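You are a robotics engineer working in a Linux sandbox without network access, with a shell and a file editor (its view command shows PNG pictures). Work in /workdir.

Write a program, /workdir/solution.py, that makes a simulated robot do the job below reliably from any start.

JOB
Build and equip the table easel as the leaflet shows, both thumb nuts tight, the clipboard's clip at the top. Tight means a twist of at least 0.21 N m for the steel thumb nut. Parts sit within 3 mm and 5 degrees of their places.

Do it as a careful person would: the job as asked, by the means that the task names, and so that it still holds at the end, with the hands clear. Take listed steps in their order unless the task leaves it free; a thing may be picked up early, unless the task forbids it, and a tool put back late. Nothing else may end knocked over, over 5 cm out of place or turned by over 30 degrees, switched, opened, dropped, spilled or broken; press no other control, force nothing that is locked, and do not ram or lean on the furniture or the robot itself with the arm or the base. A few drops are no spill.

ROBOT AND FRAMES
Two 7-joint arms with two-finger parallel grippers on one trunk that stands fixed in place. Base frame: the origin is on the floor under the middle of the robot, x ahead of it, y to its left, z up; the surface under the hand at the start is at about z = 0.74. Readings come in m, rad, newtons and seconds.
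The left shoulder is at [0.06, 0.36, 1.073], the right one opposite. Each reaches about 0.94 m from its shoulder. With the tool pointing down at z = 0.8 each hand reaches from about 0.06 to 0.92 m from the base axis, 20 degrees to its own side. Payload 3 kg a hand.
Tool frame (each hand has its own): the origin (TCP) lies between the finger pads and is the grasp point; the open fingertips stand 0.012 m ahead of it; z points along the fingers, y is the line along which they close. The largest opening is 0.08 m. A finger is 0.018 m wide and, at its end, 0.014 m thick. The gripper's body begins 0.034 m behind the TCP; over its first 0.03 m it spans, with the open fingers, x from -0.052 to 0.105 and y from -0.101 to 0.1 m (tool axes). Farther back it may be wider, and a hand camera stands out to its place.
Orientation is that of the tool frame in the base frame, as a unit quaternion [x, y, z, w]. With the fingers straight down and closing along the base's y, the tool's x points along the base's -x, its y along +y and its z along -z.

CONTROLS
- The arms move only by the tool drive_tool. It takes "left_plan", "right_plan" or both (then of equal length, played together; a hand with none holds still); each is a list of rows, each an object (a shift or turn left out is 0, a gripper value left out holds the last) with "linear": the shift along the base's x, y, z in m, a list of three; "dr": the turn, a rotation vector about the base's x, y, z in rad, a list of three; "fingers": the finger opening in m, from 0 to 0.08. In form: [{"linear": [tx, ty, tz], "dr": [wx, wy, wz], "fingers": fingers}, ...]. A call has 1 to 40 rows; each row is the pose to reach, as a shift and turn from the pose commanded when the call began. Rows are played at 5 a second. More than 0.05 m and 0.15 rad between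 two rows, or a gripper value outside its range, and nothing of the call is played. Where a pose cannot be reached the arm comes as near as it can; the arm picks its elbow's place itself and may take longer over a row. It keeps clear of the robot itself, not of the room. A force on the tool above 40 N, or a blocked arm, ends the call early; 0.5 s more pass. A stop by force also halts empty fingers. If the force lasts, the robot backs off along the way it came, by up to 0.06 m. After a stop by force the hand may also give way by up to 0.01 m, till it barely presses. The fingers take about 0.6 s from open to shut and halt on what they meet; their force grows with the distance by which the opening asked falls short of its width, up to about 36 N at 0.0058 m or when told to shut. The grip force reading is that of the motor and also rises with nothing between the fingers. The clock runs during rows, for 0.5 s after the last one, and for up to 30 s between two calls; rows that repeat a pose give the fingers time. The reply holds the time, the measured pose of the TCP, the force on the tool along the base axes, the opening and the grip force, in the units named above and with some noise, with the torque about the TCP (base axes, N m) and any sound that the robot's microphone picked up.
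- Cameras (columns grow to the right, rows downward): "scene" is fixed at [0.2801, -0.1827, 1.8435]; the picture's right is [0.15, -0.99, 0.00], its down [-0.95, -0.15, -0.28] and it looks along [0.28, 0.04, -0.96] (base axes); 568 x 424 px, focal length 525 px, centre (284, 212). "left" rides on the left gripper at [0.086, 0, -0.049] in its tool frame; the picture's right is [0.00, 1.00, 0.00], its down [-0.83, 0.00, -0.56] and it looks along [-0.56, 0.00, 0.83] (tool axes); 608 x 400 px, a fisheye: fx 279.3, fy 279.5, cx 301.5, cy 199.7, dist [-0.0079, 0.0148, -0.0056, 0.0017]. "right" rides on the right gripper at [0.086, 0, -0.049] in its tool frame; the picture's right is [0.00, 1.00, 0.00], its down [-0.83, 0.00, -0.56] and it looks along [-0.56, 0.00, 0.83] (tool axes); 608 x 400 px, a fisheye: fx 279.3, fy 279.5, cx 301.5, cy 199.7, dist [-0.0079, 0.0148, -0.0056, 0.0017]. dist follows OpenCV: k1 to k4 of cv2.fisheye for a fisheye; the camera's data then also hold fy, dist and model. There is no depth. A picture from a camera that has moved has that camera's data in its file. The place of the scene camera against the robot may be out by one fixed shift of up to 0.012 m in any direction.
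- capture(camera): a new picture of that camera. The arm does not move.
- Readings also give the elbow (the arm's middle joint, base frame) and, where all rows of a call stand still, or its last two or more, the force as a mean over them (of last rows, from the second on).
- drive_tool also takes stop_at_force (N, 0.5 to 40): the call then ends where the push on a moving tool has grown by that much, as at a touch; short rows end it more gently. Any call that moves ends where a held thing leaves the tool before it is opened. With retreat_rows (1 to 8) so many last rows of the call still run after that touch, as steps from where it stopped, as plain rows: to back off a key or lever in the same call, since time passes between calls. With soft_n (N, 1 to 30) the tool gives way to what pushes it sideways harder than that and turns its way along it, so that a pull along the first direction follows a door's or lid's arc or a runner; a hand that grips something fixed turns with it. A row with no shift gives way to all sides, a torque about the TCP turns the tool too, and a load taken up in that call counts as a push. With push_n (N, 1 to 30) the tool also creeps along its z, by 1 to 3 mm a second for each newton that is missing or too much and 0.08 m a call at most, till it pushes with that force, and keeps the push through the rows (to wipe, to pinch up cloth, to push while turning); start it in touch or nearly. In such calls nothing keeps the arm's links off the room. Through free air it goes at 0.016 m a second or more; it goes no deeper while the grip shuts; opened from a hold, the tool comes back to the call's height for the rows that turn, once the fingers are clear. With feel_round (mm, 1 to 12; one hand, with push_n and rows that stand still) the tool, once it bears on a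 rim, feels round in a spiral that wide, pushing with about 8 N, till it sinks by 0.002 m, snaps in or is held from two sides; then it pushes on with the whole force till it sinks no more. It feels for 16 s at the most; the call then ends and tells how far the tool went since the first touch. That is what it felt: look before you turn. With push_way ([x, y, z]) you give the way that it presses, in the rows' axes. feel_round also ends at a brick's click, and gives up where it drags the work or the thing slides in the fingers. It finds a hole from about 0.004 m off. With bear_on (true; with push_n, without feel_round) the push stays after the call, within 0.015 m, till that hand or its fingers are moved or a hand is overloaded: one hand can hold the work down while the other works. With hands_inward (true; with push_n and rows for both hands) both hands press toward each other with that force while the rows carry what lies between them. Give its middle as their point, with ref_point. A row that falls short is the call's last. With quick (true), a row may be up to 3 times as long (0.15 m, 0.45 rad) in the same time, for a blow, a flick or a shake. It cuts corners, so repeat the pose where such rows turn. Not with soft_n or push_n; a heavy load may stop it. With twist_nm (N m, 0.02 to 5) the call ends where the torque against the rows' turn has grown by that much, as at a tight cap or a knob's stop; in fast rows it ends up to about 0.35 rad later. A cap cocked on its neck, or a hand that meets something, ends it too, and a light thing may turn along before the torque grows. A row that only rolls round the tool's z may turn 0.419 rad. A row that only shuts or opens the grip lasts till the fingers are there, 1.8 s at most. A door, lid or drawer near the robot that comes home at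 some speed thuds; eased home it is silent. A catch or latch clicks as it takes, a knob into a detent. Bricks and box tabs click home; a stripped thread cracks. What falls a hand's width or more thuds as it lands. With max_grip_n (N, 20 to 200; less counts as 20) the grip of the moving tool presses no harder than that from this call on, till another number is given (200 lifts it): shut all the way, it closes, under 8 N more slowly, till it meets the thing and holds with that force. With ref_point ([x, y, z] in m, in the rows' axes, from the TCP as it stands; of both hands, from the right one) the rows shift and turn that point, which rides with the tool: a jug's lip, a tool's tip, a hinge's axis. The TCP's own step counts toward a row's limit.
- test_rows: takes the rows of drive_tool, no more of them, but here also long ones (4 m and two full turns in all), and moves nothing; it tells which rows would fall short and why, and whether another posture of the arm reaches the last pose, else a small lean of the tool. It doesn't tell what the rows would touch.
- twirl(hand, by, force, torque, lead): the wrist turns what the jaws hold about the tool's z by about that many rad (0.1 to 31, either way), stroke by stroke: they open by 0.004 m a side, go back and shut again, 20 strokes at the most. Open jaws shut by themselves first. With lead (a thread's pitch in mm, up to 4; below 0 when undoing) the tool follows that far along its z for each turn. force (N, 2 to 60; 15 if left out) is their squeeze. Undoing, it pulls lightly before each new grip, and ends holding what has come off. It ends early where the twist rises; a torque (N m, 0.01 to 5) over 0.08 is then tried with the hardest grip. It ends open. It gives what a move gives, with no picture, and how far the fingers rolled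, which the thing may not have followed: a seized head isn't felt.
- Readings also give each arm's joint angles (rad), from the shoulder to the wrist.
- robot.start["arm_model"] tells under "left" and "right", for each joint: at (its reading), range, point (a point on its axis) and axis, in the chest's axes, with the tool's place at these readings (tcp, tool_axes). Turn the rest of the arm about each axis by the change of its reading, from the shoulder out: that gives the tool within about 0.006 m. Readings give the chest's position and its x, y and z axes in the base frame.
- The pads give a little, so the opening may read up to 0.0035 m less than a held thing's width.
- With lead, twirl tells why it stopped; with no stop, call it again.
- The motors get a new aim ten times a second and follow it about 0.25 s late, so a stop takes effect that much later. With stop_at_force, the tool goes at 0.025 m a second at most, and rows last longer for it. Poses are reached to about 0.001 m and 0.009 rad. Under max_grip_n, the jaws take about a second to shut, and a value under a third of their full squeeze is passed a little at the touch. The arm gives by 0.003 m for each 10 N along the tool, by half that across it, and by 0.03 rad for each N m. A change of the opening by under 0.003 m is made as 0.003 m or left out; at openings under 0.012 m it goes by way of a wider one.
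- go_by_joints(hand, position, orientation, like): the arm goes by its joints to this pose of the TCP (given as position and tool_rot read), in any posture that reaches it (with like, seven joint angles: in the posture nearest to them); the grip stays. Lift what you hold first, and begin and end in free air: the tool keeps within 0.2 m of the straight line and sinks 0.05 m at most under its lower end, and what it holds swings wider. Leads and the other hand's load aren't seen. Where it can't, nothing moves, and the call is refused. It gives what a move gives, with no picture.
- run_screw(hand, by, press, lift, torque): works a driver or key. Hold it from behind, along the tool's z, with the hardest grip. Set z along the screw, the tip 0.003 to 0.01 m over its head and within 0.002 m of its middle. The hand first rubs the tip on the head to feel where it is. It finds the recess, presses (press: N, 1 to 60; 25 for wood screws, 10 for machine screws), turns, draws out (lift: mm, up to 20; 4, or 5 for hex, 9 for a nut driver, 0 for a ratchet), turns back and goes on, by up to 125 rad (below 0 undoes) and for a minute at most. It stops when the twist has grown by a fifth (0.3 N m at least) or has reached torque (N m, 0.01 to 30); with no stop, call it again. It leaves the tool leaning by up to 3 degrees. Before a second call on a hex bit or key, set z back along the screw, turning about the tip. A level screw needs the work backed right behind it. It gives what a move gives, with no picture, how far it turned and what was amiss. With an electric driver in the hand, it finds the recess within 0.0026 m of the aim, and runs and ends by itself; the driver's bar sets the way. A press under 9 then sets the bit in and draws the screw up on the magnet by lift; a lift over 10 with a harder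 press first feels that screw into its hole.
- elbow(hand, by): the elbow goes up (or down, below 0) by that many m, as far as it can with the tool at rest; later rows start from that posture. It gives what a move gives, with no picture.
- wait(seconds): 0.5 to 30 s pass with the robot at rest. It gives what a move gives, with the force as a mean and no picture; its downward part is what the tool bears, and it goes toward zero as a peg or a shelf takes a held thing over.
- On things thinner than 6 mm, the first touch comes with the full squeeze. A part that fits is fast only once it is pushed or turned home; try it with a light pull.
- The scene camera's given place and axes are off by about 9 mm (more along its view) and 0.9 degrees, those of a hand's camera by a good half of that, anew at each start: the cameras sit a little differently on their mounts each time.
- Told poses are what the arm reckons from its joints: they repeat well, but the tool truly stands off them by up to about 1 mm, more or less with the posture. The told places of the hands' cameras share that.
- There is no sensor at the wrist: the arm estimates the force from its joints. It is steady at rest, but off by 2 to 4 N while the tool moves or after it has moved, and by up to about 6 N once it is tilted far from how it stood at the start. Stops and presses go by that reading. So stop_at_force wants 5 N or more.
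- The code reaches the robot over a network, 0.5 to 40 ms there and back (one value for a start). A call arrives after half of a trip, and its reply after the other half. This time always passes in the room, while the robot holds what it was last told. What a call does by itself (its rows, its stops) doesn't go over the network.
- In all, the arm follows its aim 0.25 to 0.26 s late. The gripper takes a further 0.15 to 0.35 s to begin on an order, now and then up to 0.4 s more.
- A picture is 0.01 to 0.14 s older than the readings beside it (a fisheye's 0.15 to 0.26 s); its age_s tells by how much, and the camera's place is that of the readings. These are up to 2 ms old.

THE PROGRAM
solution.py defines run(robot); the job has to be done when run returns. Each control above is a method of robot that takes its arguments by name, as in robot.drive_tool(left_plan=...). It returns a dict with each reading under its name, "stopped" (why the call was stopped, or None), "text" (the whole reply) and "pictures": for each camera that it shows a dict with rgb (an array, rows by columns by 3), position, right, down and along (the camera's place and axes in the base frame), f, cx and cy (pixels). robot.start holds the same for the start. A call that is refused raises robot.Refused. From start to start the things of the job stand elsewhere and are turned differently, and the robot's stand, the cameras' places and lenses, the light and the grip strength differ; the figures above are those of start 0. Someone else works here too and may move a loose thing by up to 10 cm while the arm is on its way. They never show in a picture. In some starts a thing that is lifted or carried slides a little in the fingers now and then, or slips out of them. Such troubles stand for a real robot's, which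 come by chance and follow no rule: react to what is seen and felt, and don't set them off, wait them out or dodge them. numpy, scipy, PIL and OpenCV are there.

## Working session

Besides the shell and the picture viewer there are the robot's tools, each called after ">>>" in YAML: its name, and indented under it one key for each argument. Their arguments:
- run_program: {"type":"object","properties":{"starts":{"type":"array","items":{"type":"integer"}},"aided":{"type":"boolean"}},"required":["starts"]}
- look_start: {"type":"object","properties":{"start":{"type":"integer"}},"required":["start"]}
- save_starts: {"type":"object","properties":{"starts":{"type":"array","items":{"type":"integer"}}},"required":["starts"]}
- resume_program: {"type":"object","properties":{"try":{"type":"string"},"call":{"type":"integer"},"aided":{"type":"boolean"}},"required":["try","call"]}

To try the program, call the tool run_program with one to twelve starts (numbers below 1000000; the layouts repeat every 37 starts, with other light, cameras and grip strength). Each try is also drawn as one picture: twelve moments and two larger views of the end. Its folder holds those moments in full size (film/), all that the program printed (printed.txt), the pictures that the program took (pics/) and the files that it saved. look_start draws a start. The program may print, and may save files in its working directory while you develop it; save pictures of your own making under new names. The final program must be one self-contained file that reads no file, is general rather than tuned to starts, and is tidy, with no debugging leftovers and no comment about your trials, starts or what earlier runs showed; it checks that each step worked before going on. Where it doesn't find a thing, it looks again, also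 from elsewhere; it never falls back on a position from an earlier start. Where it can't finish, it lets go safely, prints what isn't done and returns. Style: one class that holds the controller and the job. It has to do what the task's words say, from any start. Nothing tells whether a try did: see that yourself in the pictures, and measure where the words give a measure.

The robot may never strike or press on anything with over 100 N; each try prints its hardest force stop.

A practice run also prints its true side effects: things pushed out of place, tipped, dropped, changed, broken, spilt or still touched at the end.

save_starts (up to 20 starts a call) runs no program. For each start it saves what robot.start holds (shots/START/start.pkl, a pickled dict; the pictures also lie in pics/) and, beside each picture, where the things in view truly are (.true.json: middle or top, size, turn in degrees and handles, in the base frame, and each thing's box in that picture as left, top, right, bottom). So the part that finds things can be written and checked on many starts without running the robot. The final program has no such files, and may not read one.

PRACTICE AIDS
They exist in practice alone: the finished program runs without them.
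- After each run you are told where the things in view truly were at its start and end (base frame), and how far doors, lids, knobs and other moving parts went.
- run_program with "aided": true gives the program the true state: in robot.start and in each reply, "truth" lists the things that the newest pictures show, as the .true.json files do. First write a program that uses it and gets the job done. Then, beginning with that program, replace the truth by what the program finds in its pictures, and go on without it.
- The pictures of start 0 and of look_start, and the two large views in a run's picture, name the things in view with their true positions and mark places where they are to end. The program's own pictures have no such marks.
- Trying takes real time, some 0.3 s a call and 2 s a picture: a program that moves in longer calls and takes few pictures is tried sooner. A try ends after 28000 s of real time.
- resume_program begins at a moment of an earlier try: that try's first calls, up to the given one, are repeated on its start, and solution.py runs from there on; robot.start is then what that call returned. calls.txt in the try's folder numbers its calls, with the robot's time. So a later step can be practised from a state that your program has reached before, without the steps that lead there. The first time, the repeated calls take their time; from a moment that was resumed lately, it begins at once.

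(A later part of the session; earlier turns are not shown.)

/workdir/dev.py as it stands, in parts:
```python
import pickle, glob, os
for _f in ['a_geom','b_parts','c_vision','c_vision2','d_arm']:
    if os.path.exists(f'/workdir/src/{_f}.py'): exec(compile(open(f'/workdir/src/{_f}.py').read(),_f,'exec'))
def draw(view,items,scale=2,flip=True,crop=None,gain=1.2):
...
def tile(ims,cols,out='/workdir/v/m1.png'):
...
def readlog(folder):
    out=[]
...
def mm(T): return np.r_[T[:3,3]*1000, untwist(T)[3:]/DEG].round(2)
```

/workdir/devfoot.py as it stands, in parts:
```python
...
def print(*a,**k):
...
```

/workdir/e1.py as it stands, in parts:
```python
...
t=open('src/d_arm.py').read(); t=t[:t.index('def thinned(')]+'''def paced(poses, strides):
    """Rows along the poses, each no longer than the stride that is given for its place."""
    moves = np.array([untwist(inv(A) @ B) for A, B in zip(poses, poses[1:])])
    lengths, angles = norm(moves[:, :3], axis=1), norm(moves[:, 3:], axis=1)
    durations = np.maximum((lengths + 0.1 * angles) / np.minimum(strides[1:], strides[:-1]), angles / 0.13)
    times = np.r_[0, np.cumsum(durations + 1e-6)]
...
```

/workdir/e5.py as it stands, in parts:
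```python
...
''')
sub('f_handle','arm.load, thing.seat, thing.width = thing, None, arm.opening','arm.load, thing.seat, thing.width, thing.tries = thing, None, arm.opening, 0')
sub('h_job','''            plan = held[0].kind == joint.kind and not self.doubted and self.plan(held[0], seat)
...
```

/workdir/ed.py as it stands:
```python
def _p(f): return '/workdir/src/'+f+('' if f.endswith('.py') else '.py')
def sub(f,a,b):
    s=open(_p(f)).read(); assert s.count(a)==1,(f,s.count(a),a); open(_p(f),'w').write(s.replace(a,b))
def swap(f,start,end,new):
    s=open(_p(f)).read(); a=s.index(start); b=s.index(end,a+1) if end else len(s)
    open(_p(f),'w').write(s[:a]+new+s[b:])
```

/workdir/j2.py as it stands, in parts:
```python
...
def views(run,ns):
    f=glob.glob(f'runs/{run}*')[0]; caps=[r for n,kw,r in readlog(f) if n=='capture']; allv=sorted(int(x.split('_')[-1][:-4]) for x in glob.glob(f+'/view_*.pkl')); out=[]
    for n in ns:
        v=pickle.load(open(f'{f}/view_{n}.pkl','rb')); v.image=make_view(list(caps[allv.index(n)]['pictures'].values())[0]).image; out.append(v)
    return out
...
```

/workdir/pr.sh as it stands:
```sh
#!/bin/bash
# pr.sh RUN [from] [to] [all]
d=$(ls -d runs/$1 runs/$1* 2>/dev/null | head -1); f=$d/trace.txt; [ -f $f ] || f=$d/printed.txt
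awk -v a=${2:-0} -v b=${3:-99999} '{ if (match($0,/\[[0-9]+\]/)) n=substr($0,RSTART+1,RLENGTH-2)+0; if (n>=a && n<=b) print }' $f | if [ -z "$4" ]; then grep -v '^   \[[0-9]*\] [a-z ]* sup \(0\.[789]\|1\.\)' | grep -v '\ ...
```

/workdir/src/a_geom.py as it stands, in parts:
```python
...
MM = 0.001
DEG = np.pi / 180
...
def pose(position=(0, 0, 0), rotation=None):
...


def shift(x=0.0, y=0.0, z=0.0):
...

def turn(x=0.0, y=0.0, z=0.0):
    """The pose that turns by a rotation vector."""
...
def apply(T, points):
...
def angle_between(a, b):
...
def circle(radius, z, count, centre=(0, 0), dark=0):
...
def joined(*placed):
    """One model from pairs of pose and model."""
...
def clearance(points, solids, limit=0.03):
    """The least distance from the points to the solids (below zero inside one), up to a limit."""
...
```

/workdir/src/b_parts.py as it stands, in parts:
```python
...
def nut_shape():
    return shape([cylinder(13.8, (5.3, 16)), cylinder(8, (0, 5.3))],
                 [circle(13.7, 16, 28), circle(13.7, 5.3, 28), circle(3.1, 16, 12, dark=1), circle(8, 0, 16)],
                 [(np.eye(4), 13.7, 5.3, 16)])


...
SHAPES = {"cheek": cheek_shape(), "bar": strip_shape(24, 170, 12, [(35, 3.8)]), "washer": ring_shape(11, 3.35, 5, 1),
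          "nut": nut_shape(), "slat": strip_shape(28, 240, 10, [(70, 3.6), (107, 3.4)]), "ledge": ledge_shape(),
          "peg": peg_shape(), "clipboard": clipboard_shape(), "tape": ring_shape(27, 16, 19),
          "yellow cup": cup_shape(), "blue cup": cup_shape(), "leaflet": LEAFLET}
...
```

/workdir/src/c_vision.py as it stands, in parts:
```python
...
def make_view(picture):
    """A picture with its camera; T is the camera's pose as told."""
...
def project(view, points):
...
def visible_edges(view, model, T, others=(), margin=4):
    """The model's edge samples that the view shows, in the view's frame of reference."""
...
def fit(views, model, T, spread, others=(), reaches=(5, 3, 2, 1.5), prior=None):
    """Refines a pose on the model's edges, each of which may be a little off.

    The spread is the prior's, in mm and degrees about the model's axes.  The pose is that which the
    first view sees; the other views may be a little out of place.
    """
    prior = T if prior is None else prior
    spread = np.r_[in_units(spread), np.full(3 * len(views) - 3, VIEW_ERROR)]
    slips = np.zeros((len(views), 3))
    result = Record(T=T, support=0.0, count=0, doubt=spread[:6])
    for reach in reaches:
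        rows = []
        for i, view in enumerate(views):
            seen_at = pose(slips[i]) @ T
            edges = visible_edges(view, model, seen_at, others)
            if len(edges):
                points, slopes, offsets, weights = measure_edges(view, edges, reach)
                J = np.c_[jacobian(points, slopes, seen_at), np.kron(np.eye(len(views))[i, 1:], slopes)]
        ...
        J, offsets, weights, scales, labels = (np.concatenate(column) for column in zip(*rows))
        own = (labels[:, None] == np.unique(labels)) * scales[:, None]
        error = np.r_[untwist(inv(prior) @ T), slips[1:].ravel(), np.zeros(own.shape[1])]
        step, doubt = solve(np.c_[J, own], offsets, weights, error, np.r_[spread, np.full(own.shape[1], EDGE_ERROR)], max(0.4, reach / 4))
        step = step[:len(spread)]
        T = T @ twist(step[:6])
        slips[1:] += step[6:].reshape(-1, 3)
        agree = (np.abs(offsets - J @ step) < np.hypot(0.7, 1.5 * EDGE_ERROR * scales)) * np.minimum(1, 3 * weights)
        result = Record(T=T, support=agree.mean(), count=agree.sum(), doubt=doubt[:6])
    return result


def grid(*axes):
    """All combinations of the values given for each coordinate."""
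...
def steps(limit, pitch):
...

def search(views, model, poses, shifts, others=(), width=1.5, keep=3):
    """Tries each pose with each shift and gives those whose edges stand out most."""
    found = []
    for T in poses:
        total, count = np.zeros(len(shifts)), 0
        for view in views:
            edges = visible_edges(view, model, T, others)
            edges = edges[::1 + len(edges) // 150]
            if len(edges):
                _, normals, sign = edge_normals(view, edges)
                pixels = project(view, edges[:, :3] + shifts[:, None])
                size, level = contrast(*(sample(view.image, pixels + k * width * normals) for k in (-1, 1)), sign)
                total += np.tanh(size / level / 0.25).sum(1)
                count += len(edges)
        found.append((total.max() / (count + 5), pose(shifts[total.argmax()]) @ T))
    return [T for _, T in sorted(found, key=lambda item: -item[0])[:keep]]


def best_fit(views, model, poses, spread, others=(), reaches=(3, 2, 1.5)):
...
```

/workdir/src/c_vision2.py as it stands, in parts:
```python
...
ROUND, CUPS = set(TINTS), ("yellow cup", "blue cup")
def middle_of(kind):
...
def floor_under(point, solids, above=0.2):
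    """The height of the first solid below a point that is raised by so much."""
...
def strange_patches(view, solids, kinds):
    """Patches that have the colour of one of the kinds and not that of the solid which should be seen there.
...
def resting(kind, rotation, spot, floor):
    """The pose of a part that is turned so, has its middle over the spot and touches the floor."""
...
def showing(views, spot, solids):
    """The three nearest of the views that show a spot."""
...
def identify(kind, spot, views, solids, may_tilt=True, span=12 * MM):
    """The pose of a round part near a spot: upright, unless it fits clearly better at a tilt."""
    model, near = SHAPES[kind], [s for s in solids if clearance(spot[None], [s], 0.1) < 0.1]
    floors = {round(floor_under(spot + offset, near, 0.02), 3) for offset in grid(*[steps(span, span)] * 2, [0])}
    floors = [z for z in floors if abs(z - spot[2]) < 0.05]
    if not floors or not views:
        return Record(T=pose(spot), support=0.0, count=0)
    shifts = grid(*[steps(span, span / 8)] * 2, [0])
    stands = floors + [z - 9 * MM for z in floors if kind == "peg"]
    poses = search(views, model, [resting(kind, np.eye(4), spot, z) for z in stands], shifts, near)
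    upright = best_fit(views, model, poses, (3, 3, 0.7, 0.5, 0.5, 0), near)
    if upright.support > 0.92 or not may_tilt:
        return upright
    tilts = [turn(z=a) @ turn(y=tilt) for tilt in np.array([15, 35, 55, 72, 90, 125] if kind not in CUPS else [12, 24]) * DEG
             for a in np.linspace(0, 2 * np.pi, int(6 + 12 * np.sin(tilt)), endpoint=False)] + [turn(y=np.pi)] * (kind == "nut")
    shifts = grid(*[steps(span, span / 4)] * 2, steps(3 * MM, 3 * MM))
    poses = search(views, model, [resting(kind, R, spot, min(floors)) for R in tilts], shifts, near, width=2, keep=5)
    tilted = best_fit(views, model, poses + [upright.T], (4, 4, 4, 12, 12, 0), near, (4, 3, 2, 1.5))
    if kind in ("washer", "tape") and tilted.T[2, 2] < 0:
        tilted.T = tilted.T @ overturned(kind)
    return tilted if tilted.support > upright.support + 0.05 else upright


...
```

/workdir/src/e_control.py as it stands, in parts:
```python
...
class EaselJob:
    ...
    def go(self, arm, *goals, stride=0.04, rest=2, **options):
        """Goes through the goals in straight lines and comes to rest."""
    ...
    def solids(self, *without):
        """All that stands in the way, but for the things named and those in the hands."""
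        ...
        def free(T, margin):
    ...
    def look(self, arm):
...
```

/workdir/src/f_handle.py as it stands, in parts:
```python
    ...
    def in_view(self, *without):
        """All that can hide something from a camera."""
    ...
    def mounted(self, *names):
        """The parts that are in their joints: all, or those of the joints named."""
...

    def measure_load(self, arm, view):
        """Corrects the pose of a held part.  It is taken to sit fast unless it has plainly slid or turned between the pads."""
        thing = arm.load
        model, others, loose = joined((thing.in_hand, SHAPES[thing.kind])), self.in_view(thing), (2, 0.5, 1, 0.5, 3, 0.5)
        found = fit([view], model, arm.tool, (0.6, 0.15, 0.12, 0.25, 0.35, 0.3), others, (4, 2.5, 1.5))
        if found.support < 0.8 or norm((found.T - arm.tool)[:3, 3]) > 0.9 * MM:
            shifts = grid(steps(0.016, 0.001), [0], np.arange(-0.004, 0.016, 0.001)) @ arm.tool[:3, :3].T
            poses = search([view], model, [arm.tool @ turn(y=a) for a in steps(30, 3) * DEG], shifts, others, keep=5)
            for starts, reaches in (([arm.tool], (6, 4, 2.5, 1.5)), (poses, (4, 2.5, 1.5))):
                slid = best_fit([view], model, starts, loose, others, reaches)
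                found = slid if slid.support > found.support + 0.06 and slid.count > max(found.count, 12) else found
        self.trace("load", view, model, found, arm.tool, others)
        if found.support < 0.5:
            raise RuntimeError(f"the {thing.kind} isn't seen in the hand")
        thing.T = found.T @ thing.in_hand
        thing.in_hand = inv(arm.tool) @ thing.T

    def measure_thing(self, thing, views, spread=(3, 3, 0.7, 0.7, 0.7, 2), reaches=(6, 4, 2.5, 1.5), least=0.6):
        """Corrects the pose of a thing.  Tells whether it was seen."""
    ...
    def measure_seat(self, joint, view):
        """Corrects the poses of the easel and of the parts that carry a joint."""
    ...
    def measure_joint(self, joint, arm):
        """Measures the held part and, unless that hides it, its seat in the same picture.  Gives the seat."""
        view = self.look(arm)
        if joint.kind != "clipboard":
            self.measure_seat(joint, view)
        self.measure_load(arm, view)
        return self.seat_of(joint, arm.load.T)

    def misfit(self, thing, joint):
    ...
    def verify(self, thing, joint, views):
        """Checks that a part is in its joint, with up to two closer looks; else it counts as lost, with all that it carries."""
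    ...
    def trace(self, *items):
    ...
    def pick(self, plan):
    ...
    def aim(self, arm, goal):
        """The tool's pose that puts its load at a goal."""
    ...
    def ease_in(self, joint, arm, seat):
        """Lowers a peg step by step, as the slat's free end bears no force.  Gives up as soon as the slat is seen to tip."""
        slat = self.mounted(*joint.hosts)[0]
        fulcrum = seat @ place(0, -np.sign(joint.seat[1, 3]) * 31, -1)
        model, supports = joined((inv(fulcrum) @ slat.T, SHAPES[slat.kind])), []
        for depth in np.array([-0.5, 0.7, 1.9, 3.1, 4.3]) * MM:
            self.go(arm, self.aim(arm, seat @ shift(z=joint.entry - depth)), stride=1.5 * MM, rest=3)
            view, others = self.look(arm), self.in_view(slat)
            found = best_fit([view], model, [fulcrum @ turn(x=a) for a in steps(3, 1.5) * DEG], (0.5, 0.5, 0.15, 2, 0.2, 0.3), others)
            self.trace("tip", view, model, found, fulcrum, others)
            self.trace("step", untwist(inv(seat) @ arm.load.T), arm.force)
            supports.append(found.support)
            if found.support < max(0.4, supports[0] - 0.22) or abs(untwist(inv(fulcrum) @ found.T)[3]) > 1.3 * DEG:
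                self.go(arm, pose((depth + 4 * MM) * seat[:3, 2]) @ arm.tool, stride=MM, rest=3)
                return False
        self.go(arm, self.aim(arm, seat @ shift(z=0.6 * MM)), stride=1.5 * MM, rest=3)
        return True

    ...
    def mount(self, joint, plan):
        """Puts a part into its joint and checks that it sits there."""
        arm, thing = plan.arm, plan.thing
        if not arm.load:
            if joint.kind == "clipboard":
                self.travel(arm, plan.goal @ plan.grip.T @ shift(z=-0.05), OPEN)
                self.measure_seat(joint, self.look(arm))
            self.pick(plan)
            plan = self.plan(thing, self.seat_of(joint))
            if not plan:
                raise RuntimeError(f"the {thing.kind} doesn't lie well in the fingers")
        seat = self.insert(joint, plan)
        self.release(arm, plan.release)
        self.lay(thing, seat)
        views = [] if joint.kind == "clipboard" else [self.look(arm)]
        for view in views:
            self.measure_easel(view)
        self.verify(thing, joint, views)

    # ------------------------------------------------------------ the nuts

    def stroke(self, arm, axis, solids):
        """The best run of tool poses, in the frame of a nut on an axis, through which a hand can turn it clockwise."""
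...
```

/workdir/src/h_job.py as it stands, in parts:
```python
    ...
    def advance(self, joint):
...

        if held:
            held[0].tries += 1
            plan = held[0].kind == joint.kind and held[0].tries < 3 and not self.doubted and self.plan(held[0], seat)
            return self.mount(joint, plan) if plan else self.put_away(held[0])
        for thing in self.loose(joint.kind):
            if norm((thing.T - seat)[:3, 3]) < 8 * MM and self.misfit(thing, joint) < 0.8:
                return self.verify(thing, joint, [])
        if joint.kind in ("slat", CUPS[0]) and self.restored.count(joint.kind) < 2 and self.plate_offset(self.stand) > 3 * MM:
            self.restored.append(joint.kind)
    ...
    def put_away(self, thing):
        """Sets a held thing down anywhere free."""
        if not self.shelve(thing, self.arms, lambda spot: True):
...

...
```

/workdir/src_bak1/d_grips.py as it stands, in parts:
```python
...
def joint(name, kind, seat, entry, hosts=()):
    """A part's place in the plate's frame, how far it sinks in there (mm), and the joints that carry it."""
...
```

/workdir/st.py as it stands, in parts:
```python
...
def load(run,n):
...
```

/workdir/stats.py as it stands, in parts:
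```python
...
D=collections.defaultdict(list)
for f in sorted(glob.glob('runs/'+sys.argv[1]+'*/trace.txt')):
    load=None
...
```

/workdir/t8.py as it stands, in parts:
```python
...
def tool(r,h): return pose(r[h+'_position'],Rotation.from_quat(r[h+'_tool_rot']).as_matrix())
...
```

```bash
cd /workdir && rm v/pegviews.pkl; cp -r src src_bak6; cat > e9.py <<'E'
from ed import *
# held parts
swap('f_handle','    def measure_load(','        self.trace("load"','''    def measure_load(self, arm, view):
        """Corrects the pose of a held part.

        It is taken to sit fast, else to have sunk between the pads, unless many of its edges plainly say otherwise.
        """
        thing = arm.load
        model, others, loose = joined((thing.in_hand, SHAPES[thing.kind])), self.in_view(thing), (2, 0.5, 1, 0.5, 3, 0.5)
        found = fit([view], model, arm.tool, (0.6, 0.15, 0.12, 0.25, 0.35, 0.3), others, (4, 2.5, 1.5))
        down = grid([0], [0], np.arange(-0.012, 0, 0.0005))
        anywhere = grid(steps(0.016, 0.001), [0], np.arange(-0.004, 0.016, 0.001)) @ arm.tool[:3, :3].T
        doubtful = found.support < 0.8 or norm((found.T - arm.tool)[:3, 3]) > 0.9 * MM
        for angles, shifts, spread, reach in (([0], down, (0.5, 0.15, 0.6, 0.25, 0.5, 0.3), 3), ([0], np.zeros((1, 3)), loose, 6),
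                                              (steps(30, 3) * DEG, anywhere, loose, 3)):
            if doubtful and (found.misses >= 10 or found.support < 0.5):
                poses = search([view], model, [arm.tool @ turn(y=a) for a in angles], shifts, others, keep=5)
                slid = best_fit([view], model, poses, spread, others, (reach, 4, 2.5, 1.5))
                found = slid if slid.support > found.support + 0.06 and slid.count > max(found.count, 12) else found
''')
sub('c_vision','result = Record(T=T, support=0.0, count=0, doubt=spread[:6])','result = Record(T=T, support=0.0, count=0, misses=0, doubt=spread[:6])')
sub('c_vision','count=agree.sum(), doubt=doubt[:6])','count=agree.sum(), misses=np.sum(1 - agree), doubt=doubt[:6])')
sub('f_handle','np.array([-0.5, 0.7, 1.9, 3.1, 4.3]) * MM','np.array([-0.5, 0.7, 1.9, 3.1, 4.5, 6, 7.3, 8.4]) * MM')
sub('f_handle','''                return False
        self.go(arm, self.aim(arm, seat @ shift(z=0.6 * MM)), stride=1.5 * MM, rest=3)
        return True''','''                return False
        return True''')
sub('f_handle','''                self.measure_seat(joint, self.look(arm))
            self.pick(plan)''','''                view = self.look(arm)
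                self.measure_seat(joint, view)
                for part in self.mounted():
                    if part.joint.hosts:
                        self.verify(part, part.joint, [view])
            self.pick(plan)''')
sub('f_handle','''        self.verify(thing, joint, views)

    # ---''','''        self.verify(thing, joint, views)
        for slat in self.mounted(*joint.hosts) if joint.kind == "peg" else []:
            self.verify(slat, slat.joint, views)

    # ---''')
sub('h_job','''        if joint.kind in ("slat", CUPS[0]) and''','''        for thing in self.things if joint.hosts and joint.kind != "clipboard" else []:
            if thing.kind == "clipboard" and thing.seat is not None:
                return self.put_away(thing)
        if joint.kind in ("slat", CUPS[0]) and''')
sub('h_job','"""Sets a held thing down anywhere free."""','"""Sets a thing down anywhere free."""')
E
python e9.py; ./pr.sh 028_start52 0 420 | cut -c1-150 | head -120
```

```text
 [29] found washer [-108.83 286.71 -16.14 0.12 0.07 -0.02] 0.99 142 TRUE d=[-0.1 1.2 -0.2] tilt 0 vs 0
 [29] found tape [-170.06 212.7 -16.15 0.11 0.04 -0.02] 0.97 166 TRUE d=[-0.3 1.1 -0.2] tilt 0 vs 0
 [29] found washer [-175.5 94.11 -16.34 0.16 -0. -0.02] 0.98 94 TRUE d=[ 0.3 1.6 -0.4] tilt 0 vs 0
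 [29] found yellow cup [-191.23 287.95 -16.44 0.22 0.15 -0.02] 0.9 323 TRUE d=[-0.5 1.3 -1. ] tilt 0 vs 0
 [33] found nut [-174.36 -23.32 -16.1 -0.03 0.03 -0.02] 0.85 108 TRUE d=[ 0.5 1.1 -0.7] tilt 0 vs 0
 [33] found peg [-174.96 -223.43 -16.41 0.04 -0.21 -0.02] 0.88 97 TRUE d=[ 0.9 2. -1. ] tilt 0 vs 0
 [38] found peg [-109.37 -225.69 -15.84 0.06 0.05 -0.02] 0.9 89 TRUE d=[ 0.5 0.8 -0.4] tilt 0 vs 0
 [40] closer nut sup 0.63 n 22 d [-0. -0. 0. -0. 0. -0.] 
 [47] closer nut sup 0.52 n 11 d [-0. 0. -0. 0. -0. 0.] 
 [49] closer nut sup 0.57 n 21 d [ 0. -0. -0. -0. -0. -0.] 
 [49] closer nut sup 0.51 n 34 d [ 0. 0. 0. 0. -0. 0.] 
 [53] closer blue cup sup 0.27 n 32 d [-0. 0. 0. -0. -0. -0.] 
 [55] closer nut sup 0.40 n 33 d [ 0. 0. -0. -0. -0. 0.] 
 [59] closer blue cup sup 0.30 n 36 d [ 0. 0. 0. -0. 0. 0.] 
 [61] closer nut sup 0.46 n 27 d [ 0. -0. 0. 0. 0. 0.] 
 [65] closer nut sup 0.48 n 34 d [ 0. 0. 0. -0. 0. 0.] 
 [90] found blue cup [-164.79 363.22 -16. 0.25 -0.04 -0.02] 0.88 212 TRUE d=[ 0.9 1.6 -0.6] tilt 0 vs 0
 [92] closer nut sup 0.56 n 33 d [ 0. 0. -0. -0. 0. -0.] 
 [92] closer nut sup 0.44 n 46 d [ 0. 0. 0. 0. 0. -0.] 
 [97] closer nut sup 0.52 n 36 d [ 0. 0. 0. 0. -0. -0.] 
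 [116] closer nut sup 0.65 n 16 d [ 0. 0. 0. 0. 0. -0.] 
trouble: not found: nut
 [118] recover
 [138] closer nut sup 0.60 n 6 d [ 0. 0. -0. -0. 0. -0.] 
 [138] closer nut sup 0.66 n 19 d [-0. 0. 0. 0. 0. 0.] 
 [144] closer nut sup 0.52 n 46 d [ 0. -0. 0. 0. -0. 0.] 
 [148] closer nut sup 0.50 n 13 d [-0. -0. 0. 0. 0. -0.] 
 [173] closer nut sup 0.57 n 41 d [ 0. 0. -0. 0. 0. 0.] 
 [173] closer nut sup 0.39 n 45 d [ 0. -0. 0. -0. -0. 0.] 
 [195] closer nut sup 0.50 n 24 d [ 0. 0. 0. -0. -0. -0.] 
trouble: not found: nut
 [195] recover
 [224] closer nut sup 0.67 n 10 d [-0. 0. 0. 0. -0. 0.] 
 [224] closer nut sup 0.58 n 18 d [-0. 0. 0. 0. 0. 0.] 
 [248] closer nut sup 0.67 n 8 d [ 0. 0. 0. 0. 0. -0.] 
 [256] closer nut sup 0.43 n 28 d [ 0. 0. -0. -0. -0. 0.] 
 [278] closer nut sup 0.68 n 15 d [ 0. 0. -0. -0. -0. 0.] 
trouble: not found: nut
 [280] recover
 [299] closer nut sup 0.67 n 29 d [ 0. 0. 0. -0. -0. 0.] 
 [299] closer nut sup 0.66 n 39 d [-0. -0. 0. 0. -0. 0.] 
 [304] closer nut sup 0.52 n 23 d [ 0. 0. 0. -0. 0. 0.] 
 [327] closer nut sup 0.50 n 29 d [ 0. 0. -0. -0. -0. 0.] 
 [329] closer nut sup 0.63 n 22 d [ 0. 0. 0. -0. 0. 0.] 
 [333] closer nut sup 0.59 n 33 d [-0. -0. 0. -0. 0. -0.] 
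 [333] closer nut sup 0.47 n 56 d [ 0. 0. 0. 0. 0. -0.] 
 [337] closer nut sup 0.66 n 44 d [-0. 0. 0. 0. 0. 0.] 
 [337] closer nut sup 0.48 n 45 d [ 0. 0. 0. -0. 0. -0.] 
 [359] found nut [-217.99 -94.82 -13.68 -120.9 9.78 124.04] 0.73 91 TRUE d=[ 1. 0.9 -2.1] tilt 90 vs 89
== [359] t=873 cpu=209 found
 [376] drive_tool stopped: stopped in row 2 (right hand): it sank and bears again, or is held from two sides
 [376] felt [-4.86 -1.07 3.76 0.53 -1.52 0.09] the right tool went since the first touch: [-0.0062, -0.0017, -0.0062]
chest position: [-0.0001, -0.0, 1.0729]
chest axes: [[1.0, 0.0, 0.0], [0.0, 1.0, 0.0], [0.0, 0.0, 1.0]]
stopped in row 2 (right hand): it sank and bears again, or is held from two sides
 [384] drive_tool stopped: stopped in row 2 (right hand): it sank and bears again, or is held from two sides
 [384] felt [-1.15 1.21 1.44 0.35 0.18 -0.11] ight tool went since the first touch: [0.0001, 0.0001, -0.0088]
chest position: [-0.0002, -0.0, 1.0729]
chest axes: [[1.0, 0.0, 0.0001], [0.0, 1.0, 0.0], [-0.0001, 0.0, 1.0]]
stopped in row 2 (right hand): it sank and bears again, or is held from two sides
== [388] t=929 cpu=217 left cheek TRUE d=[ 0.7 1. -0.9] tilt 0 vs 0
 [402] drive_tool stopped: stopped in row 2 (right hand): it sank and bears again, or is held from two sides
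 [402] felt [-1.22 0.46 0.57 0.42 0.92 0.09] 222]
the right tool went since the first touch: [0.0003, -0.0001, -0.0075]
chest position: [0.0, -0.0, 1.0729]
chest axes: [[1.0, 0.0, 0.0], [0.0, 1.0, 0.0], [0.0, 0.0, 1.0]]
stopped in row 2 (right hand): it sank and bears again, or is held from two sides
== [406] t=965 cpu=222 right cheek TRUE d=[ 0.7 1.1 -0.9] tilt 0 vs 0
 [406] way 7 [-30. -10. 0. 0. 0. 0.]
 [406] handle right [-55. -70. 30.3 -0. -0. -0. ] 0.045
 [413] plate [-1.82 0.16 0.29 -0. -0.16 0. ] 0.0118 [0.1 1.9 1.9] [-0.28 0.16 -0.09]
 [415] plate [-22.65 -11.08 0.4 0.15 -0.08 -0.68] 0.0118 [3.1 2.1 0.6] [-0.34 -0.09 -0.25]
 [417] plate [-29.48 -10.56 0.37 0.15 -0.1 -0.24] 0.0118 [3.7 1.4 0.9] [-0.3 -0.11 -0.16]
== [420] t=987 cpu=225 slid
```

```bash
cd /workdir && python - <<'E'
from dev import *
for run in ('028_start52','028_start90'):
    f='runs/'+run
    st=pickle.load(open(sorted(glob.glob(f+'/state_*'),key=lambda s:int(s.split('_')[-1][:-4]))[0],'rb'))
    print(run,st[0]); d=st[1]
    nut=[t for t in d['things'] if t.kind=='nut'][-1]; c=apply(nut.T,middle_of('nut')); print(mm(inv(d['stand'])@nut.T))
    ns=[]
    for x in sorted(glob.glob(f+'/view_*.pkl'),key=lambda s:int(s.split('_')[-1][:-4])):
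        v=pickle.load(open(x,'rb'))
        if v.n<=st[0] and norm(v.T[:3,3]-c)<0.3:
            u=project(v,c)
            if norm(u-v.c)<220: ns.append((v.n,round(norm(v.T[:3,3]-c),2)))
    print(ns)
E
./pr.sh 028_start90 0 200 | grep "nut" | cut -c1-150 | head -40
```

```text
028_start52 359
[-217.99  -94.82  -13.68   -7.09  -88.33   -7.27]
[(19, np.float64(0.22)), (31, np.float64(0.14)), (33, np.float64(0.2)), (55, np.float64(0.29)), (75, np.float64(0.28)), (79, np.float64(0.25)), (101, np.float64(0.2)), (122, np.float64(0.23)), (124, np.float64(0.24)), (160, np.float64(0.28)), (164, np.float64(0.25)), (178, np.float64(0.18)), (180, np.float64(0.22)), (199, np.float64(0.23)), (201, np.float64(0.24)), (235, np.float64(0.28)), (239, np.float64(0.25)), (260, np.float64(0.2)), (262, np.float64(0.2)), (284, np.float64(0.23)), (286, np.float64(0.24)), (313, np.float64(0.28)), (317, np.float64(0.25)), (343, np.float64(0.24)), (357, np.float64(0.16)), (359, np.float64(0.16))]
028_start90 129
[-217.72  -57.49  -20.32  -11.85  -30.98  -40.72]
[(18, np.float64(0.23)), (36, np.float64(0.16)), (38, np.float64(0.15)), (40, np.float64(0.21)), (42, np.float64(0.27)), (49, np.float64(0.29)), (61, np.float64(0.23)), (70, np.float64(0.12)), (83, np.float64(0.2)), (111, np.float64(0.19)), (113, np.float64(0.28)), (126, np.float64(0.16)), (129, np.float64(0.16))]
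 [38] found nut [-186.15 -7.18 -15.11 0.02 -0.03 -0.03] 0.84 108 TRUE d=[ 0. 0.7 -0.1] tilt 0 vs 0
 [49] closer nut sup 0.52 n 38 d [ 0. 0. 0. 0. -0. 0.] 
 [70] closer nut sup 0.46 n 9 d [ 0. -0. 0. 0. -0. 0.] 
 [73] closer nut sup 0.54 n 27 d [ 0. -0. 0. -0. 0. -0.] 
 [75] closer nut sup 0.54 n 17 d [-0. 0. 0. -0. 0. 0.] 
 [98] closer nut sup 0.66 n 48 d [-0. 0. 0. -0. 0. -0.] 
 [98] closer nut sup 0.40 n 56 d [ 0. 0. 0. 0. -0. 0.] 
 [103] closer nut sup 0.69 n 14 d [ 0. 0. 0. -0. 0. 0.] 
 [103] closer nut sup 0.65 n 19 d [-0. 0. -0. 0. 0. -0.] 
 [108] closer nut sup 0.49 n 32 d [-0. 0. 0. 0. -0. -0.] 
trouble: not found: nut
 [129] found nut [-217.72 -57.49 -20.32 -38.37 9.11 119.09] 0.85 112 TRUE d=[ 0.3 0.2 -0.6] tilt 33 vs 32
```

```bash
cd /workdir && cat j2.py; cat > t.py <<'E'
from dev import *
ims=[]
for run,N,ns in (('028_start52',359,[19,31,33,178,260,357]),('028_start90',129,[18,36,38,70,83,126])):
    f='runs/'+run; d=pickle.load(open(f+f'/state_{N}.pkl','rb'))[1]
    nut=[t for t in d['things'] if t.kind=='nut'][-1]; c=apply(nut.T,middle_of('nut'))
    caps=[r for n,kw,r in readlog(f) if n=='capture']; allv=sorted(int(x.split('_')[-1][:-4]) for x in glob.glob(f+'/view_*.pkl'))
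    for n in ns:
        v=pickle.load(open(f'{f}/view_{n}.pkl','rb')); v.image=make_view(list(caps[allv.index(n)]['pictures'].values())[0]).image
        im=draw(v,[],scale=3,crop=(c,50)); cv2.putText(im,str(n),(5,22),0,0.8,(0,255,255),2); ims.append(im)
    del caps
tile(ims,4)
E
python t.py
```

```text
from st import *
from dev import readlog
def views(run,ns):
    f=glob.glob(f'runs/{run}*')[0]; caps=[r for n,kw,r in readlog(f) if n=='capture']; allv=sorted(int(x.split('_')[-1][:-4]) for x in glob.glob(f+'/view_*.pkl')); out=[]
    for n in ns:
        v=pickle.load(open(f'{f}/view_{n}.pkl','rb')); v.image=make_view(list(caps[allv.index(n)]['pictures'].values())[0]).image; out.append(v)
    return out
if __name__=='__main__':
  for run,items in (('027_start38',[(742,746),(764,764),(828,832)]),('027_start43',[(641,645),(665,665),(754,757)]),('027_start53',[(766,770),(766,781),(766,785),(766,791),(766,1069)])):
    vs=views(run,[b for a,b in items])
    for (a,b),v in zip(items,vs):
        j=load(run,a); t=[t for t in j.things if t.kind=='clipboard'][0]; o=j.solids(t)
        F=lambda T: fit([v],SHAPES['clipboard'],T,(3,3,.7,.7,.7,2),o,(6,4,2.5,1.5))
        r=F(t.T); print(run,b,'%.2f n%d'%(r.support,r.count),mm(inv(t.T)@r.T),'| wrong',' '.join('%.2f(%d)'%(x.support,1000*norm((x.T-r.T)[:3,3])) for x in [F(r.T@place(*d)) for d in((8,0),(-8,0),(0,8),(0,-15),(0,40),(25,0),(0,0,0,8))]))
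```

View /workdir/v/m1.png

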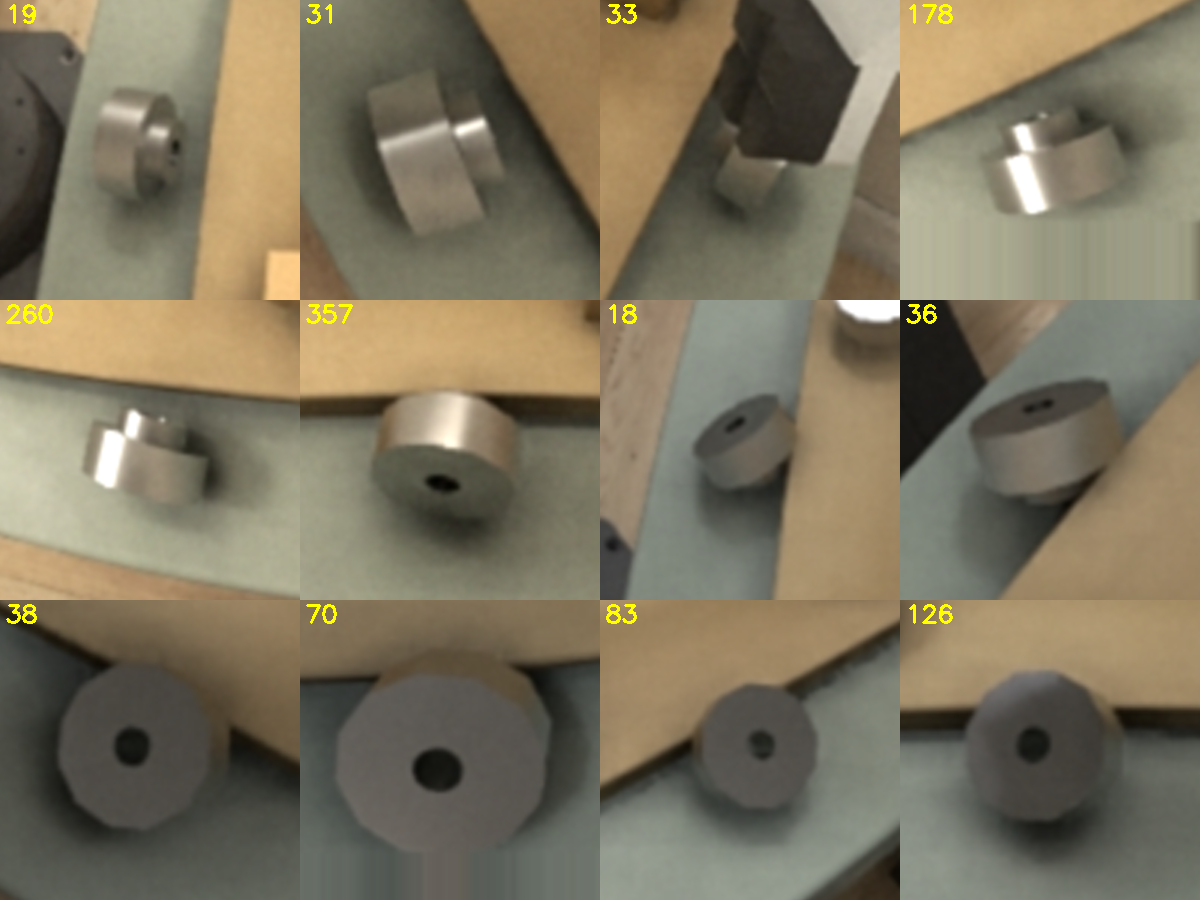

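```bash
cd /workdir && cat > t.py <<'E'
from j2 import *
from dev import tile
ims=[]
for run,N,ns in (('028_start52',359,[19,31,79,178,260,262]),('028_start90',129,[18,36,38,40,61,83])):
    j=load(run,N); nut=[t for t in j.things if t.kind=='nut'][-1]; c=apply(nut.T,middle_of('nut')); j.things=[t for t in j.things if t is not nut]
    S=j.solids(); vs=views(run,ns)
    for v in vs:
        ps=strange_patches(v,S,['nut']); near=[p for p in ps if norm(p.spot-c)<0.03]
        print(run,v.n,len(ps),[((p.spot-c)*1000).round().tolist()+[round(p.odds,2)] for p in near],'rank',[sum(q.odds<p.odds for q in ps) for p in near])
    for k in (0,3):
        sv=showing(vs[k:k+3],c,S); t0=time.time(); r=identify('nut',c+(0.004,0.003,0),sv,S); print('  identify',[v.n for v in sv],round(r.support,2),round(r.count),mm(inv(nut.T)@r.T),round(time.time()-t0,1))
E
python t.py
```

```text
028_start52 19 5 [[-2.0, 0.0, -4.0, np.float64(1.57)]] rank [np.int64(2)]
028_start52 31 2 [[4.0, 1.0, -4.0, np.float64(1.41)]] rank [np.int64(0)]
028_start52 79 4 [[5.0, 8.0, -4.0, np.float64(1.51)]] rank [np.int64(1)]
028_start52 178 4 [[4.0, 7.0, -4.0, np.float64(1.37)]] rank [np.int64(0)]
028_start52 260 8 [[4.0, 2.0, -4.0, np.float64(1.42)]] rank [np.int64(2)]
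028_start52 262 9 [[5.0, 13.0, -4.0, np.float64(1.5)]] rank [np.int64(2)]
  identify [31, 19, 79] 0.48 95 [  3.   -3.1   8.8  -0.  176.6  13.9] 0.7
  identify [178, 262, 260] 0.43 77 [  -4.5    5.     7.6  -14.2  125.6 -104.4] 0.8
028_start90 18 6 [[-1.0, -4.0, -3.0, np.float64(1.51)]] rank [np.int64(3)]
028_start90 36 3 [[-4.0, -3.0, -3.0, np.float64(1.13)]] rank [np.int64(1)]
028_start90 38 5 [[1.0, -15.0, -3.0, np.float64(1.8)]] rank [np.int64(4)]
028_start90 40 8 [[0.0, -8.0, -3.0, np.float64(1.26)]] rank [np.int64(1)]
028_start90 61 5 [] rank []
028_start90 83 5 [] rank []
  identify [38, 36, 18] 0.88 178 [  0.5   0.3   0.4  -0.5   0.1 163.2] 0.7
  identify [83, 40, 61] 0.89 175 [   0.2   -0.4   -0.     0.7    0.5 -170.2] 0.7
```

```bash
cd /workdir && cat > t.py <<'E'
from j2 import *
from dev import tile,draw
ims=[]
run,N,ns='028_start52',359,[19,31,79,178,260,262]
j=load(run,N); nut=[t for t in j.things if t.kind=='nut'][-1]; c=apply(nut.T,middle_of('nut')); j.things=[t for t in j.things if t is not nut]
S=j.solids(); vs=views(run,ns); model=SHAPES['nut']; kind='nut'; span=12*MM
print(mm(inv(j.stand)@pose(c)))
for k in (0,3):
    sv=showing(vs[k:k+3],c,S); spot=c+(0.004,0.003,0); near=[s for s in S if clearance(spot[None], [s], 0.1) < 0.1]
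    r=fit(sv,model,nut.T,(4,4,4,12,12,0),near,(4,3,2,1.5)); print('from truth',round(r.support,2),round(r.count),mm(inv(nut.T)@r.T),mm(inv(j.stand)@pose(apply(r.T,middle_of('nut')))))
    for v in sv: ims.append(draw(v,[(visible_edges(v,model,r.T,near),(0,0,255))],scale=4,crop=(c,40)))
    floors = {round(floor_under(spot + offset, near, 0.02), 3) for offset in grid(*[steps(span, span)] * 2, [0])}; print(floors)
    tilts = [turn(z=a) @ turn(y=tilt) for tilt in np.array([15, 35, 55, 72, 90, 125]) * DEG for a in np.linspace(0, 2 * np.pi, int(6 + 12 * np.sin(tilt)), endpoint=False)] + [turn(y=np.pi)]
    shifts = grid(*[steps(span, span / 4)] * 2, steps(3 * MM, 3 * MM))
    poses = search(sv, model, [resting(kind, R, spot, min(floors)) for R in tilts], shifts, near, width=2, keep=25)
    for i,P in enumerate(poses):
        e=angle_between(P[:3,2],r.T[:3,2])/DEG; q=fit(sv,model,P,(4,4,4,12,12,0),near,(4,3,2,1.5))
        if e<40 or i<5: print(i,round(e),((apply(P,middle_of('nut'))-c)*1000).round(),'->',round(q.support,2),round(angle_between(q.T[:3,2],r.T[:3,2])/DEG))
tile(ims,3)
E
python t.py
```

```text
[-225.9  -93.5  -13.5    0.     0.    -0. ]
from truth 0.7 137 [ 1.7 -0.4  0.7 -0.7 -0.9  0. ] [-226.6  -93.7  -11.9    0.     0.    -0. ]
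{np.float64(0.739), np.float64(0.748)}
0 170 [ 7. -3.  2.] -> 0.48 170
1 91 [ 1. -3. -7.] -> 0.25 92
2 86 [ 1.  9. -1.] -> 0.32 89
3 63 [ 4. -6. -4.] -> 0.33 72
4 78 [ 4. -6. -4.] -> 0.3 81
11 30 [ 7. -6. -1.] -> 0.3 34
17 30 [ 4.  6. -1.] -> 0.27 30
18 10 [ 7. 15. -1.] -> 0.28 5
from truth 0.72 138 [ 1.9 -0.3  0.9 -0.5 -0.4  0. ] [-226.7  -93.6  -11.6    0.     0.    -0. ]
{np.float64(0.739), np.float64(0.748)}
0 110 [ 1. -3. -1.] -> 0.39 105
1 97 [1. 0. 1.] -> 0.39 91
2 104 [ 1. -3. -1.] -> 0.43 100
3 117 [-2.  0.  1.] -> 0.38 122
4 113 [ 1. -3.  1.] -> 0.33 108
10 10 [-2. -3. -1.] -> 0.56 3
15 36 [-2. -3.  1.] -> 0.37 40
24 30 [-2. -6.  2.] -> 0.4 27
```

View /workdir/v/m1.png

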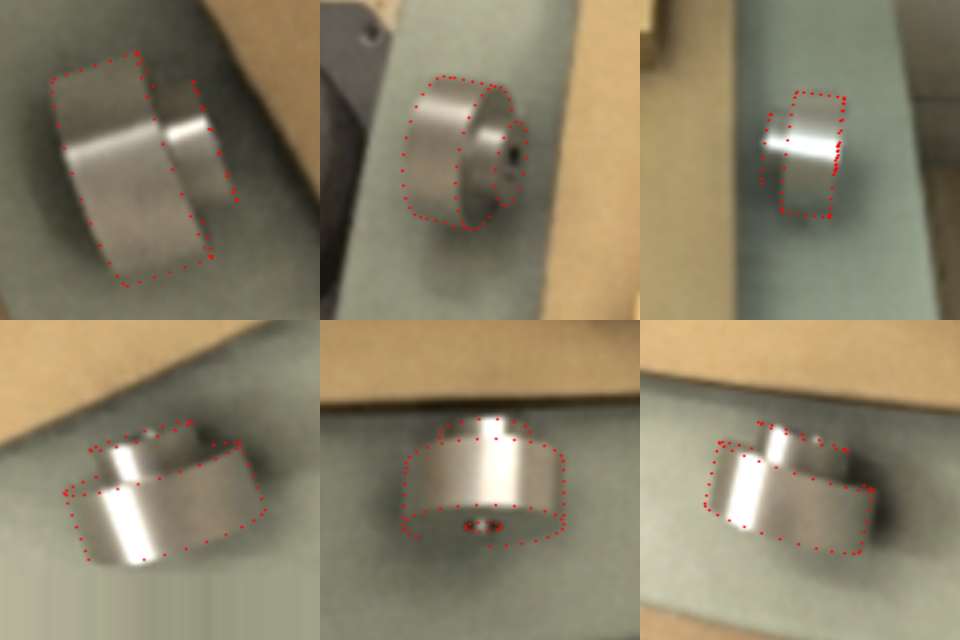

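```bash
cd /workdir && grep -H "found \(nut\|peg\)" runs/02[78]*/trace.txt | grep -v "tilt [0-9] vs" | sed 's/runs\///; s/\/trace.txt//; s/  */ /g' | cut -c1-150
```

```text
027_start38: [44] found nut [-218.01 -144.53 -22.22 -15.1 -7.89 120.82] 0.87 111 TRUE d=[-0.4 -0.3 -0.3] tilt 14 vs 14
027_start53: [34] found peg [-155.45 -170.14 -7.91 1.15 91.39 -1.15] 0.9 88 TRUE d=[ 0.1 -0.1 0. ] tilt 90 vs 91
027_start53: [121] found nut [-216.87 -56.63 -20.41 -42.15 23.18 154.29] 0.88 108 TRUE d=[ 1.2 1.5 -0.5] tilt 33 vs 34
027_start53: [363] found nut [-217.17 -58.11 -22.19 -0.52 -14.7 -0.06] 0.83 105 TRUE d=[ 1.3 0.3 -0.2] tilt 14 vs 15
027_start53: [617] found peg [ -5.69 279.02 -8.4 -127.48 0.09 126.99] 0.93 94 TRUE d=[-0.3 0.5 -0.2] tilt 90 vs 90
027_start53: [670] found peg [ 64.89 -222.57 -8.08 70. 71.32 -67.77] 0.77 77 TRUE d=[ 0.7 -0.1 -0.3] tilt 90 vs 92
027_start53: [675] found peg [ 35.51 107.06 79.16 47.07 11.09 -171.04] 0.83 75 TRUE d=[-0.1 0.7 -0.6] tilt 32 vs 32
027_start53: [722] found peg [ -43.31 -219.22 -7.67 70.5 70.88 -68.37] 0.82 85 TRUE d=[0.3 0.2 0.2] tilt 90 vs 92
027_start53: [741] found peg [ -56.84 -236.13 -8.14 0.21 90.52 -0.21] 0.82 79 TRUE d=[0.8 0.2 0. ] tilt 90 vs 91
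027_start57: [460] found peg [-154.51 -182.62 -7.98 -0.07 90.33 -0.07] 0.8 80 TRUE d=[ 0.7 0.2 -0.1] tilt 90 vs 90
028_start50: [52] found nut [-218.2 -129.14 -22.47 -15.02 -8.01 120.79] 0.86 110 TRUE d=[ 0.4 -0.2 -0.8] tilt 14 vs 14
028_start50: [584] found peg [ 11.55 105.97 68.41 -0.22 -19.95 -0.06] 0.84 81 TRUE d=[0. 0.2 0.4] tilt 20 vs 20
028_start50: [637] found peg [ 39.46 -106.53 83.18 -27.59 -3.72 158.6 ] 0.72 67 TRUE d=[-1.7 -0.1 3.2] tilt 20 vs 20
028_start52: [359] found nut [-217.99 -94.82 -13.68 -120.9 9.78 124.04] 0.73 91 TRUE d=[ 1. 0.9 -2.1] tilt 90 vs 89
028_start58: [94] found peg [-143.39 -188.42 -7.81 33.19 85.56 -33.15] 0.82 83 TRUE d=[0.3 0.3 0. ] tilt 90 vs 90
028_start58: [188] found peg [-123.92 -454.96 -8.17 35.87 84.81 -35.13] 0.89 89 TRUE d=[ 0.1 -0.8 -0.4] tilt 90 vs 90
028_start62: [43] found nut [-212.5 -53.28 -17.11 76.05 -4.11 -155.69] 0.9 119 TRUE d=[ 0.2 -0.5 0.2] tilt 52 vs 52
028_start90: [42] found peg [-155.33 -170.03 -8.04 0.79 90.22 -0.6 ] 0.91 91 TRUE d=[-0. -0.3 -0.1] tilt 90 vs 90
028_start90: [129] found nut [-217.72 -57.49 -20.32 -38.37 9.11 119.09] 0.85 112 TRUE d=[ 0.3 0.2 -0.6] tilt 33 vs 32
028_start90: [184] found peg [-199.26 -222.98 -8.48 69.44 70.21 -68.28] 0.85 86 TRUE d=[ 0.2 -0.1 -0.7] tilt 90 vs 91
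028_start90: [405] found nut [-217.63 -57.54 -22.01 15.36 -8.46 -120.91] 0.91 118 TRUE d=[ 0.6 0.3 -0.3] tilt 14 vs 14
```

```bash
cd /workdir && cat > t3.py <<'E'
# builds a test set for identify
from j2 import *
import re
out=[]
for run,N,kind in (('027_start38',44,'nut'),('027_start53',121,'nut'),('028_start50',52,'nut'),('028_start52',359,'nut'),('028_start62',43,'nut'),('028_start90',129,'nut'),('028_start90',42,'peg'),('027_start53',34,'peg')):
    f='runs/'+run; S=sorted(int(s.split('_')[-1][:-4]) for s in glob.glob(f+'/state_*')); n=[s for s in S if s>=N][0]
    j=load(run,n); t=min([t for t in j.things if t.kind==kind],key=lambda t:t.T[2,2]); c=apply(t.T,middle_of(kind)); j.things=[x for x in j.things if x is not t]
    ns=[]
    for x in sorted(glob.glob(f+'/view_*.pkl')):
        v=pickle.load(open(x,'rb'))
        if 12<v.n<=n and norm(v.T[:3,3]-c)<0.3 and norm(project(v,c)-v.c)<190 and abs(project(v,c)[1]-200)<160: ns.append(v.n)
    vs=[v for v in views(run,ns[:12]) if showing([v],c,j.solids())]
    for v in vs: v.image=v.image.astype(np.float16); v.items=[]
    print(run,kind,len(vs)); out.append((run,kind,t.T,j.solids(),vs))
pickle.dump(out,open('v/idset.pkl','wb'))
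E
python t3.py
cat > t4.py <<'E'
from fake import *
import sys
rng=np.random.default_rng(1); tot=0
for run,kind,T,S,vs in pickle.load(open('v/idset.pkl','rb')):
    c=apply(T,middle_of(kind)); res=[]; t0=time.time()
    for v in vs: v.image=v.image.astype(np.float32)
    for k in range(14 if '52' in run else 5):
        sv=showing([vs[i] for i in rng.permutation(len(vs))[:1+k%3]],c,S); spot=c+np.r_[rng.uniform(-.007,.007,2),-0.003]
        r=identify(kind,spot,sv,S); ok=angle_between(r.T[:3,2],T[:3,2])<15*DEG and norm(apply(r.T,middle_of(kind))-c)<0.005
        res.append(('+' if ok else '-')+'%d:%.2f'%(len(sv),r.support)); tot+=ok
    print(run,kind,' '.join(res),'%.1fs'%((time.time()-t0)/len(res)))
print(tot)
E
python t4.py
```

```text
027_start38 nut 5
027_start53 nut 8
028_start50 nut 6
028_start52 nut 12
028_start62 nut 5
028_start90 nut 10
028_start90 peg 11
027_start53 peg 11
027_start38 nut +1:0.95 +2:0.87 +3:0.82 +1:0.94 +2:0.81 0.5s
027_start53 nut +1:1.00 +2:0.93 +3:0.77 +1:0.88 +2:0.75 0.4s
028_start50 nut +1:0.89 +2:0.86 +3:0.86 +1:0.85 +2:0.88 0.5s
028_start52 nut -1:0.50 -2:0.39 +3:0.86 -1:0.55 -2:0.38 -3:0.48 -1:0.57 +2:0.87 -3:0.45 -1:0.61 +2:0.83 -3:0.34 -1:0.56 -2:0.54 0.5s
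028_start62 nut +1:0.87 +2:0.88 +3:0.86 +1:0.86 +2:0.87 0.5s
028_start90 nut -1:0.53 +2:0.86 +3:0.89 +1:0.84 +2:0.90 0.5s
028_start90 peg +1:0.80 +2:0.82 +3:0.88 +1:0.83 +2:0.82 0.4s
027_start53 peg -1:0.79 +2:0.83 +3:0.80 +1:0.82 -2:0.67 0.4s
35
```

```bash
cd /workdir && cat > e9.py <<'E'
from ed import *
sub('b_parts','''                 [circle(13.7, 16, 28), circle(13.7, 5.3, 28), circle(3.1, 16, 12, dark=1), circle(8, 0, 16)],
                 [(np.eye(4), 13.7, 5.3, 16)])''','''                 [circle(13.7, 16, 28), circle(13.7, 5.3, 28), circle(3.1, 16, 12, dark=1), circle(8, 0, 16), circle(3.1, 0, 8, dark=1)],
                 [(np.eye(4), 13.7, 5.3, 16), (np.eye(4), 8, 0, 5.3)])''')
sub('c_vision','def search(views, model, poses, shifts, others=(), width=1.5, keep=3):\n    """Tries each pose with each shift and gives those whose edges stand out most."""',
 'def search(views, model, poses, shifts, others=(), width=1.5, keep=3, plain=0.25):\n    """Tries each pose with each shift and gives those whose edges stand out most; a contrast beyond the plain one adds little."""')
sub('c_vision','np.tanh(size / level / 0.25)','np.tanh(size / level / plain)')
swap('c_vision2','    tilts = [turn(z=a)','    if kind in ("washer", "tape") and','''    tilts = [turn(z=a) @ turn(y=tilt) for tilt in np.array([15, 35, 55, 72, 90, 125] if kind not in CUPS else [12, 24]) * DEG
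             for a in np.linspace(0, 2 * np.pi, int(6 + PA * np.sin(tilt)), endpoint=False)] + [turn(y=np.pi)] * (kind == "nut")
    shifts = grid(*[steps(span, span / PB)] * 2, steps(3 * MM, 3 * MM))
    poses = search(views, model, [resting(kind, R, spot, min(floors)) for R in tilts], shifts, near, width=PC, keep=PD, plain=PE)
    tilted = best_fit(views, model, poses + [upright.T], (4, 4, 4, 12, 12, 0), near, PF)
''')
E
python e9.py
sed -i 's/^rng=/PA,PB,PC,PD,PE,PF=eval(sys.argv[1]); print(sys.argv[1])\nrng=/' t4.py
export OMP_NUM_THREADS=1
(python t4.py "12,4,2,5,0.1,(4,3,2,1.5)" | grep "52\|^[0-9]"; python t4.py "24,6,1.5,12,0.1,(3,2,2,1.5)" | grep "52\|^[0-9]" ) > v/a.txt & (python t4.py "24,8,1.5,12,0.25,(3,2,2,1.5)" | grep "52\|^[0-9]") > v/b.txt; wait; cat v/a.txt v/b.txt
```

```text
12,4,2,5,0.1,(4,3,2,1.5)
24,6,1.5,12,0.1,(3,2,2,1.5)
24,8,1.5,12,0.25,(3,2,2,1.5)Traceback (most recent call last):
  File "/workdir/t4.py", line 10, in <module>
    r=identify(kind,spot,sv,S); ok=angle_between(r.T[:3,2],T[:3,2])<15*DEG and norm(apply(r.T,middle_of(kind))-c)<0.005
  File "all", line 670, in identify
NameError: name 'PA' is not defined
Traceback (most recent call last):
  File "/workdir/t4.py", line 10, in <module>
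    r=identify(kind,spot,sv,S); ok=angle_between(r.T[:3,2],T[:3,2])<15*DEG and norm(apply(r.T,middle_of(kind))-c)<0.005
  File "all", line 670, in identify
NameError: name 'PA' is not defined
Traceback (most recent call last):
  File "/workdir/t4.py", line 10, in <module>
    r=identify(kind,spot,sv,S); ok=angle_between(r.T[:3,2],T[:3,2])<15*DEG and norm(apply(r.T,middle_of(kind))-c)<0.005
  File "all", line 670, in identify
NameError: name 'PA' is not defined
```

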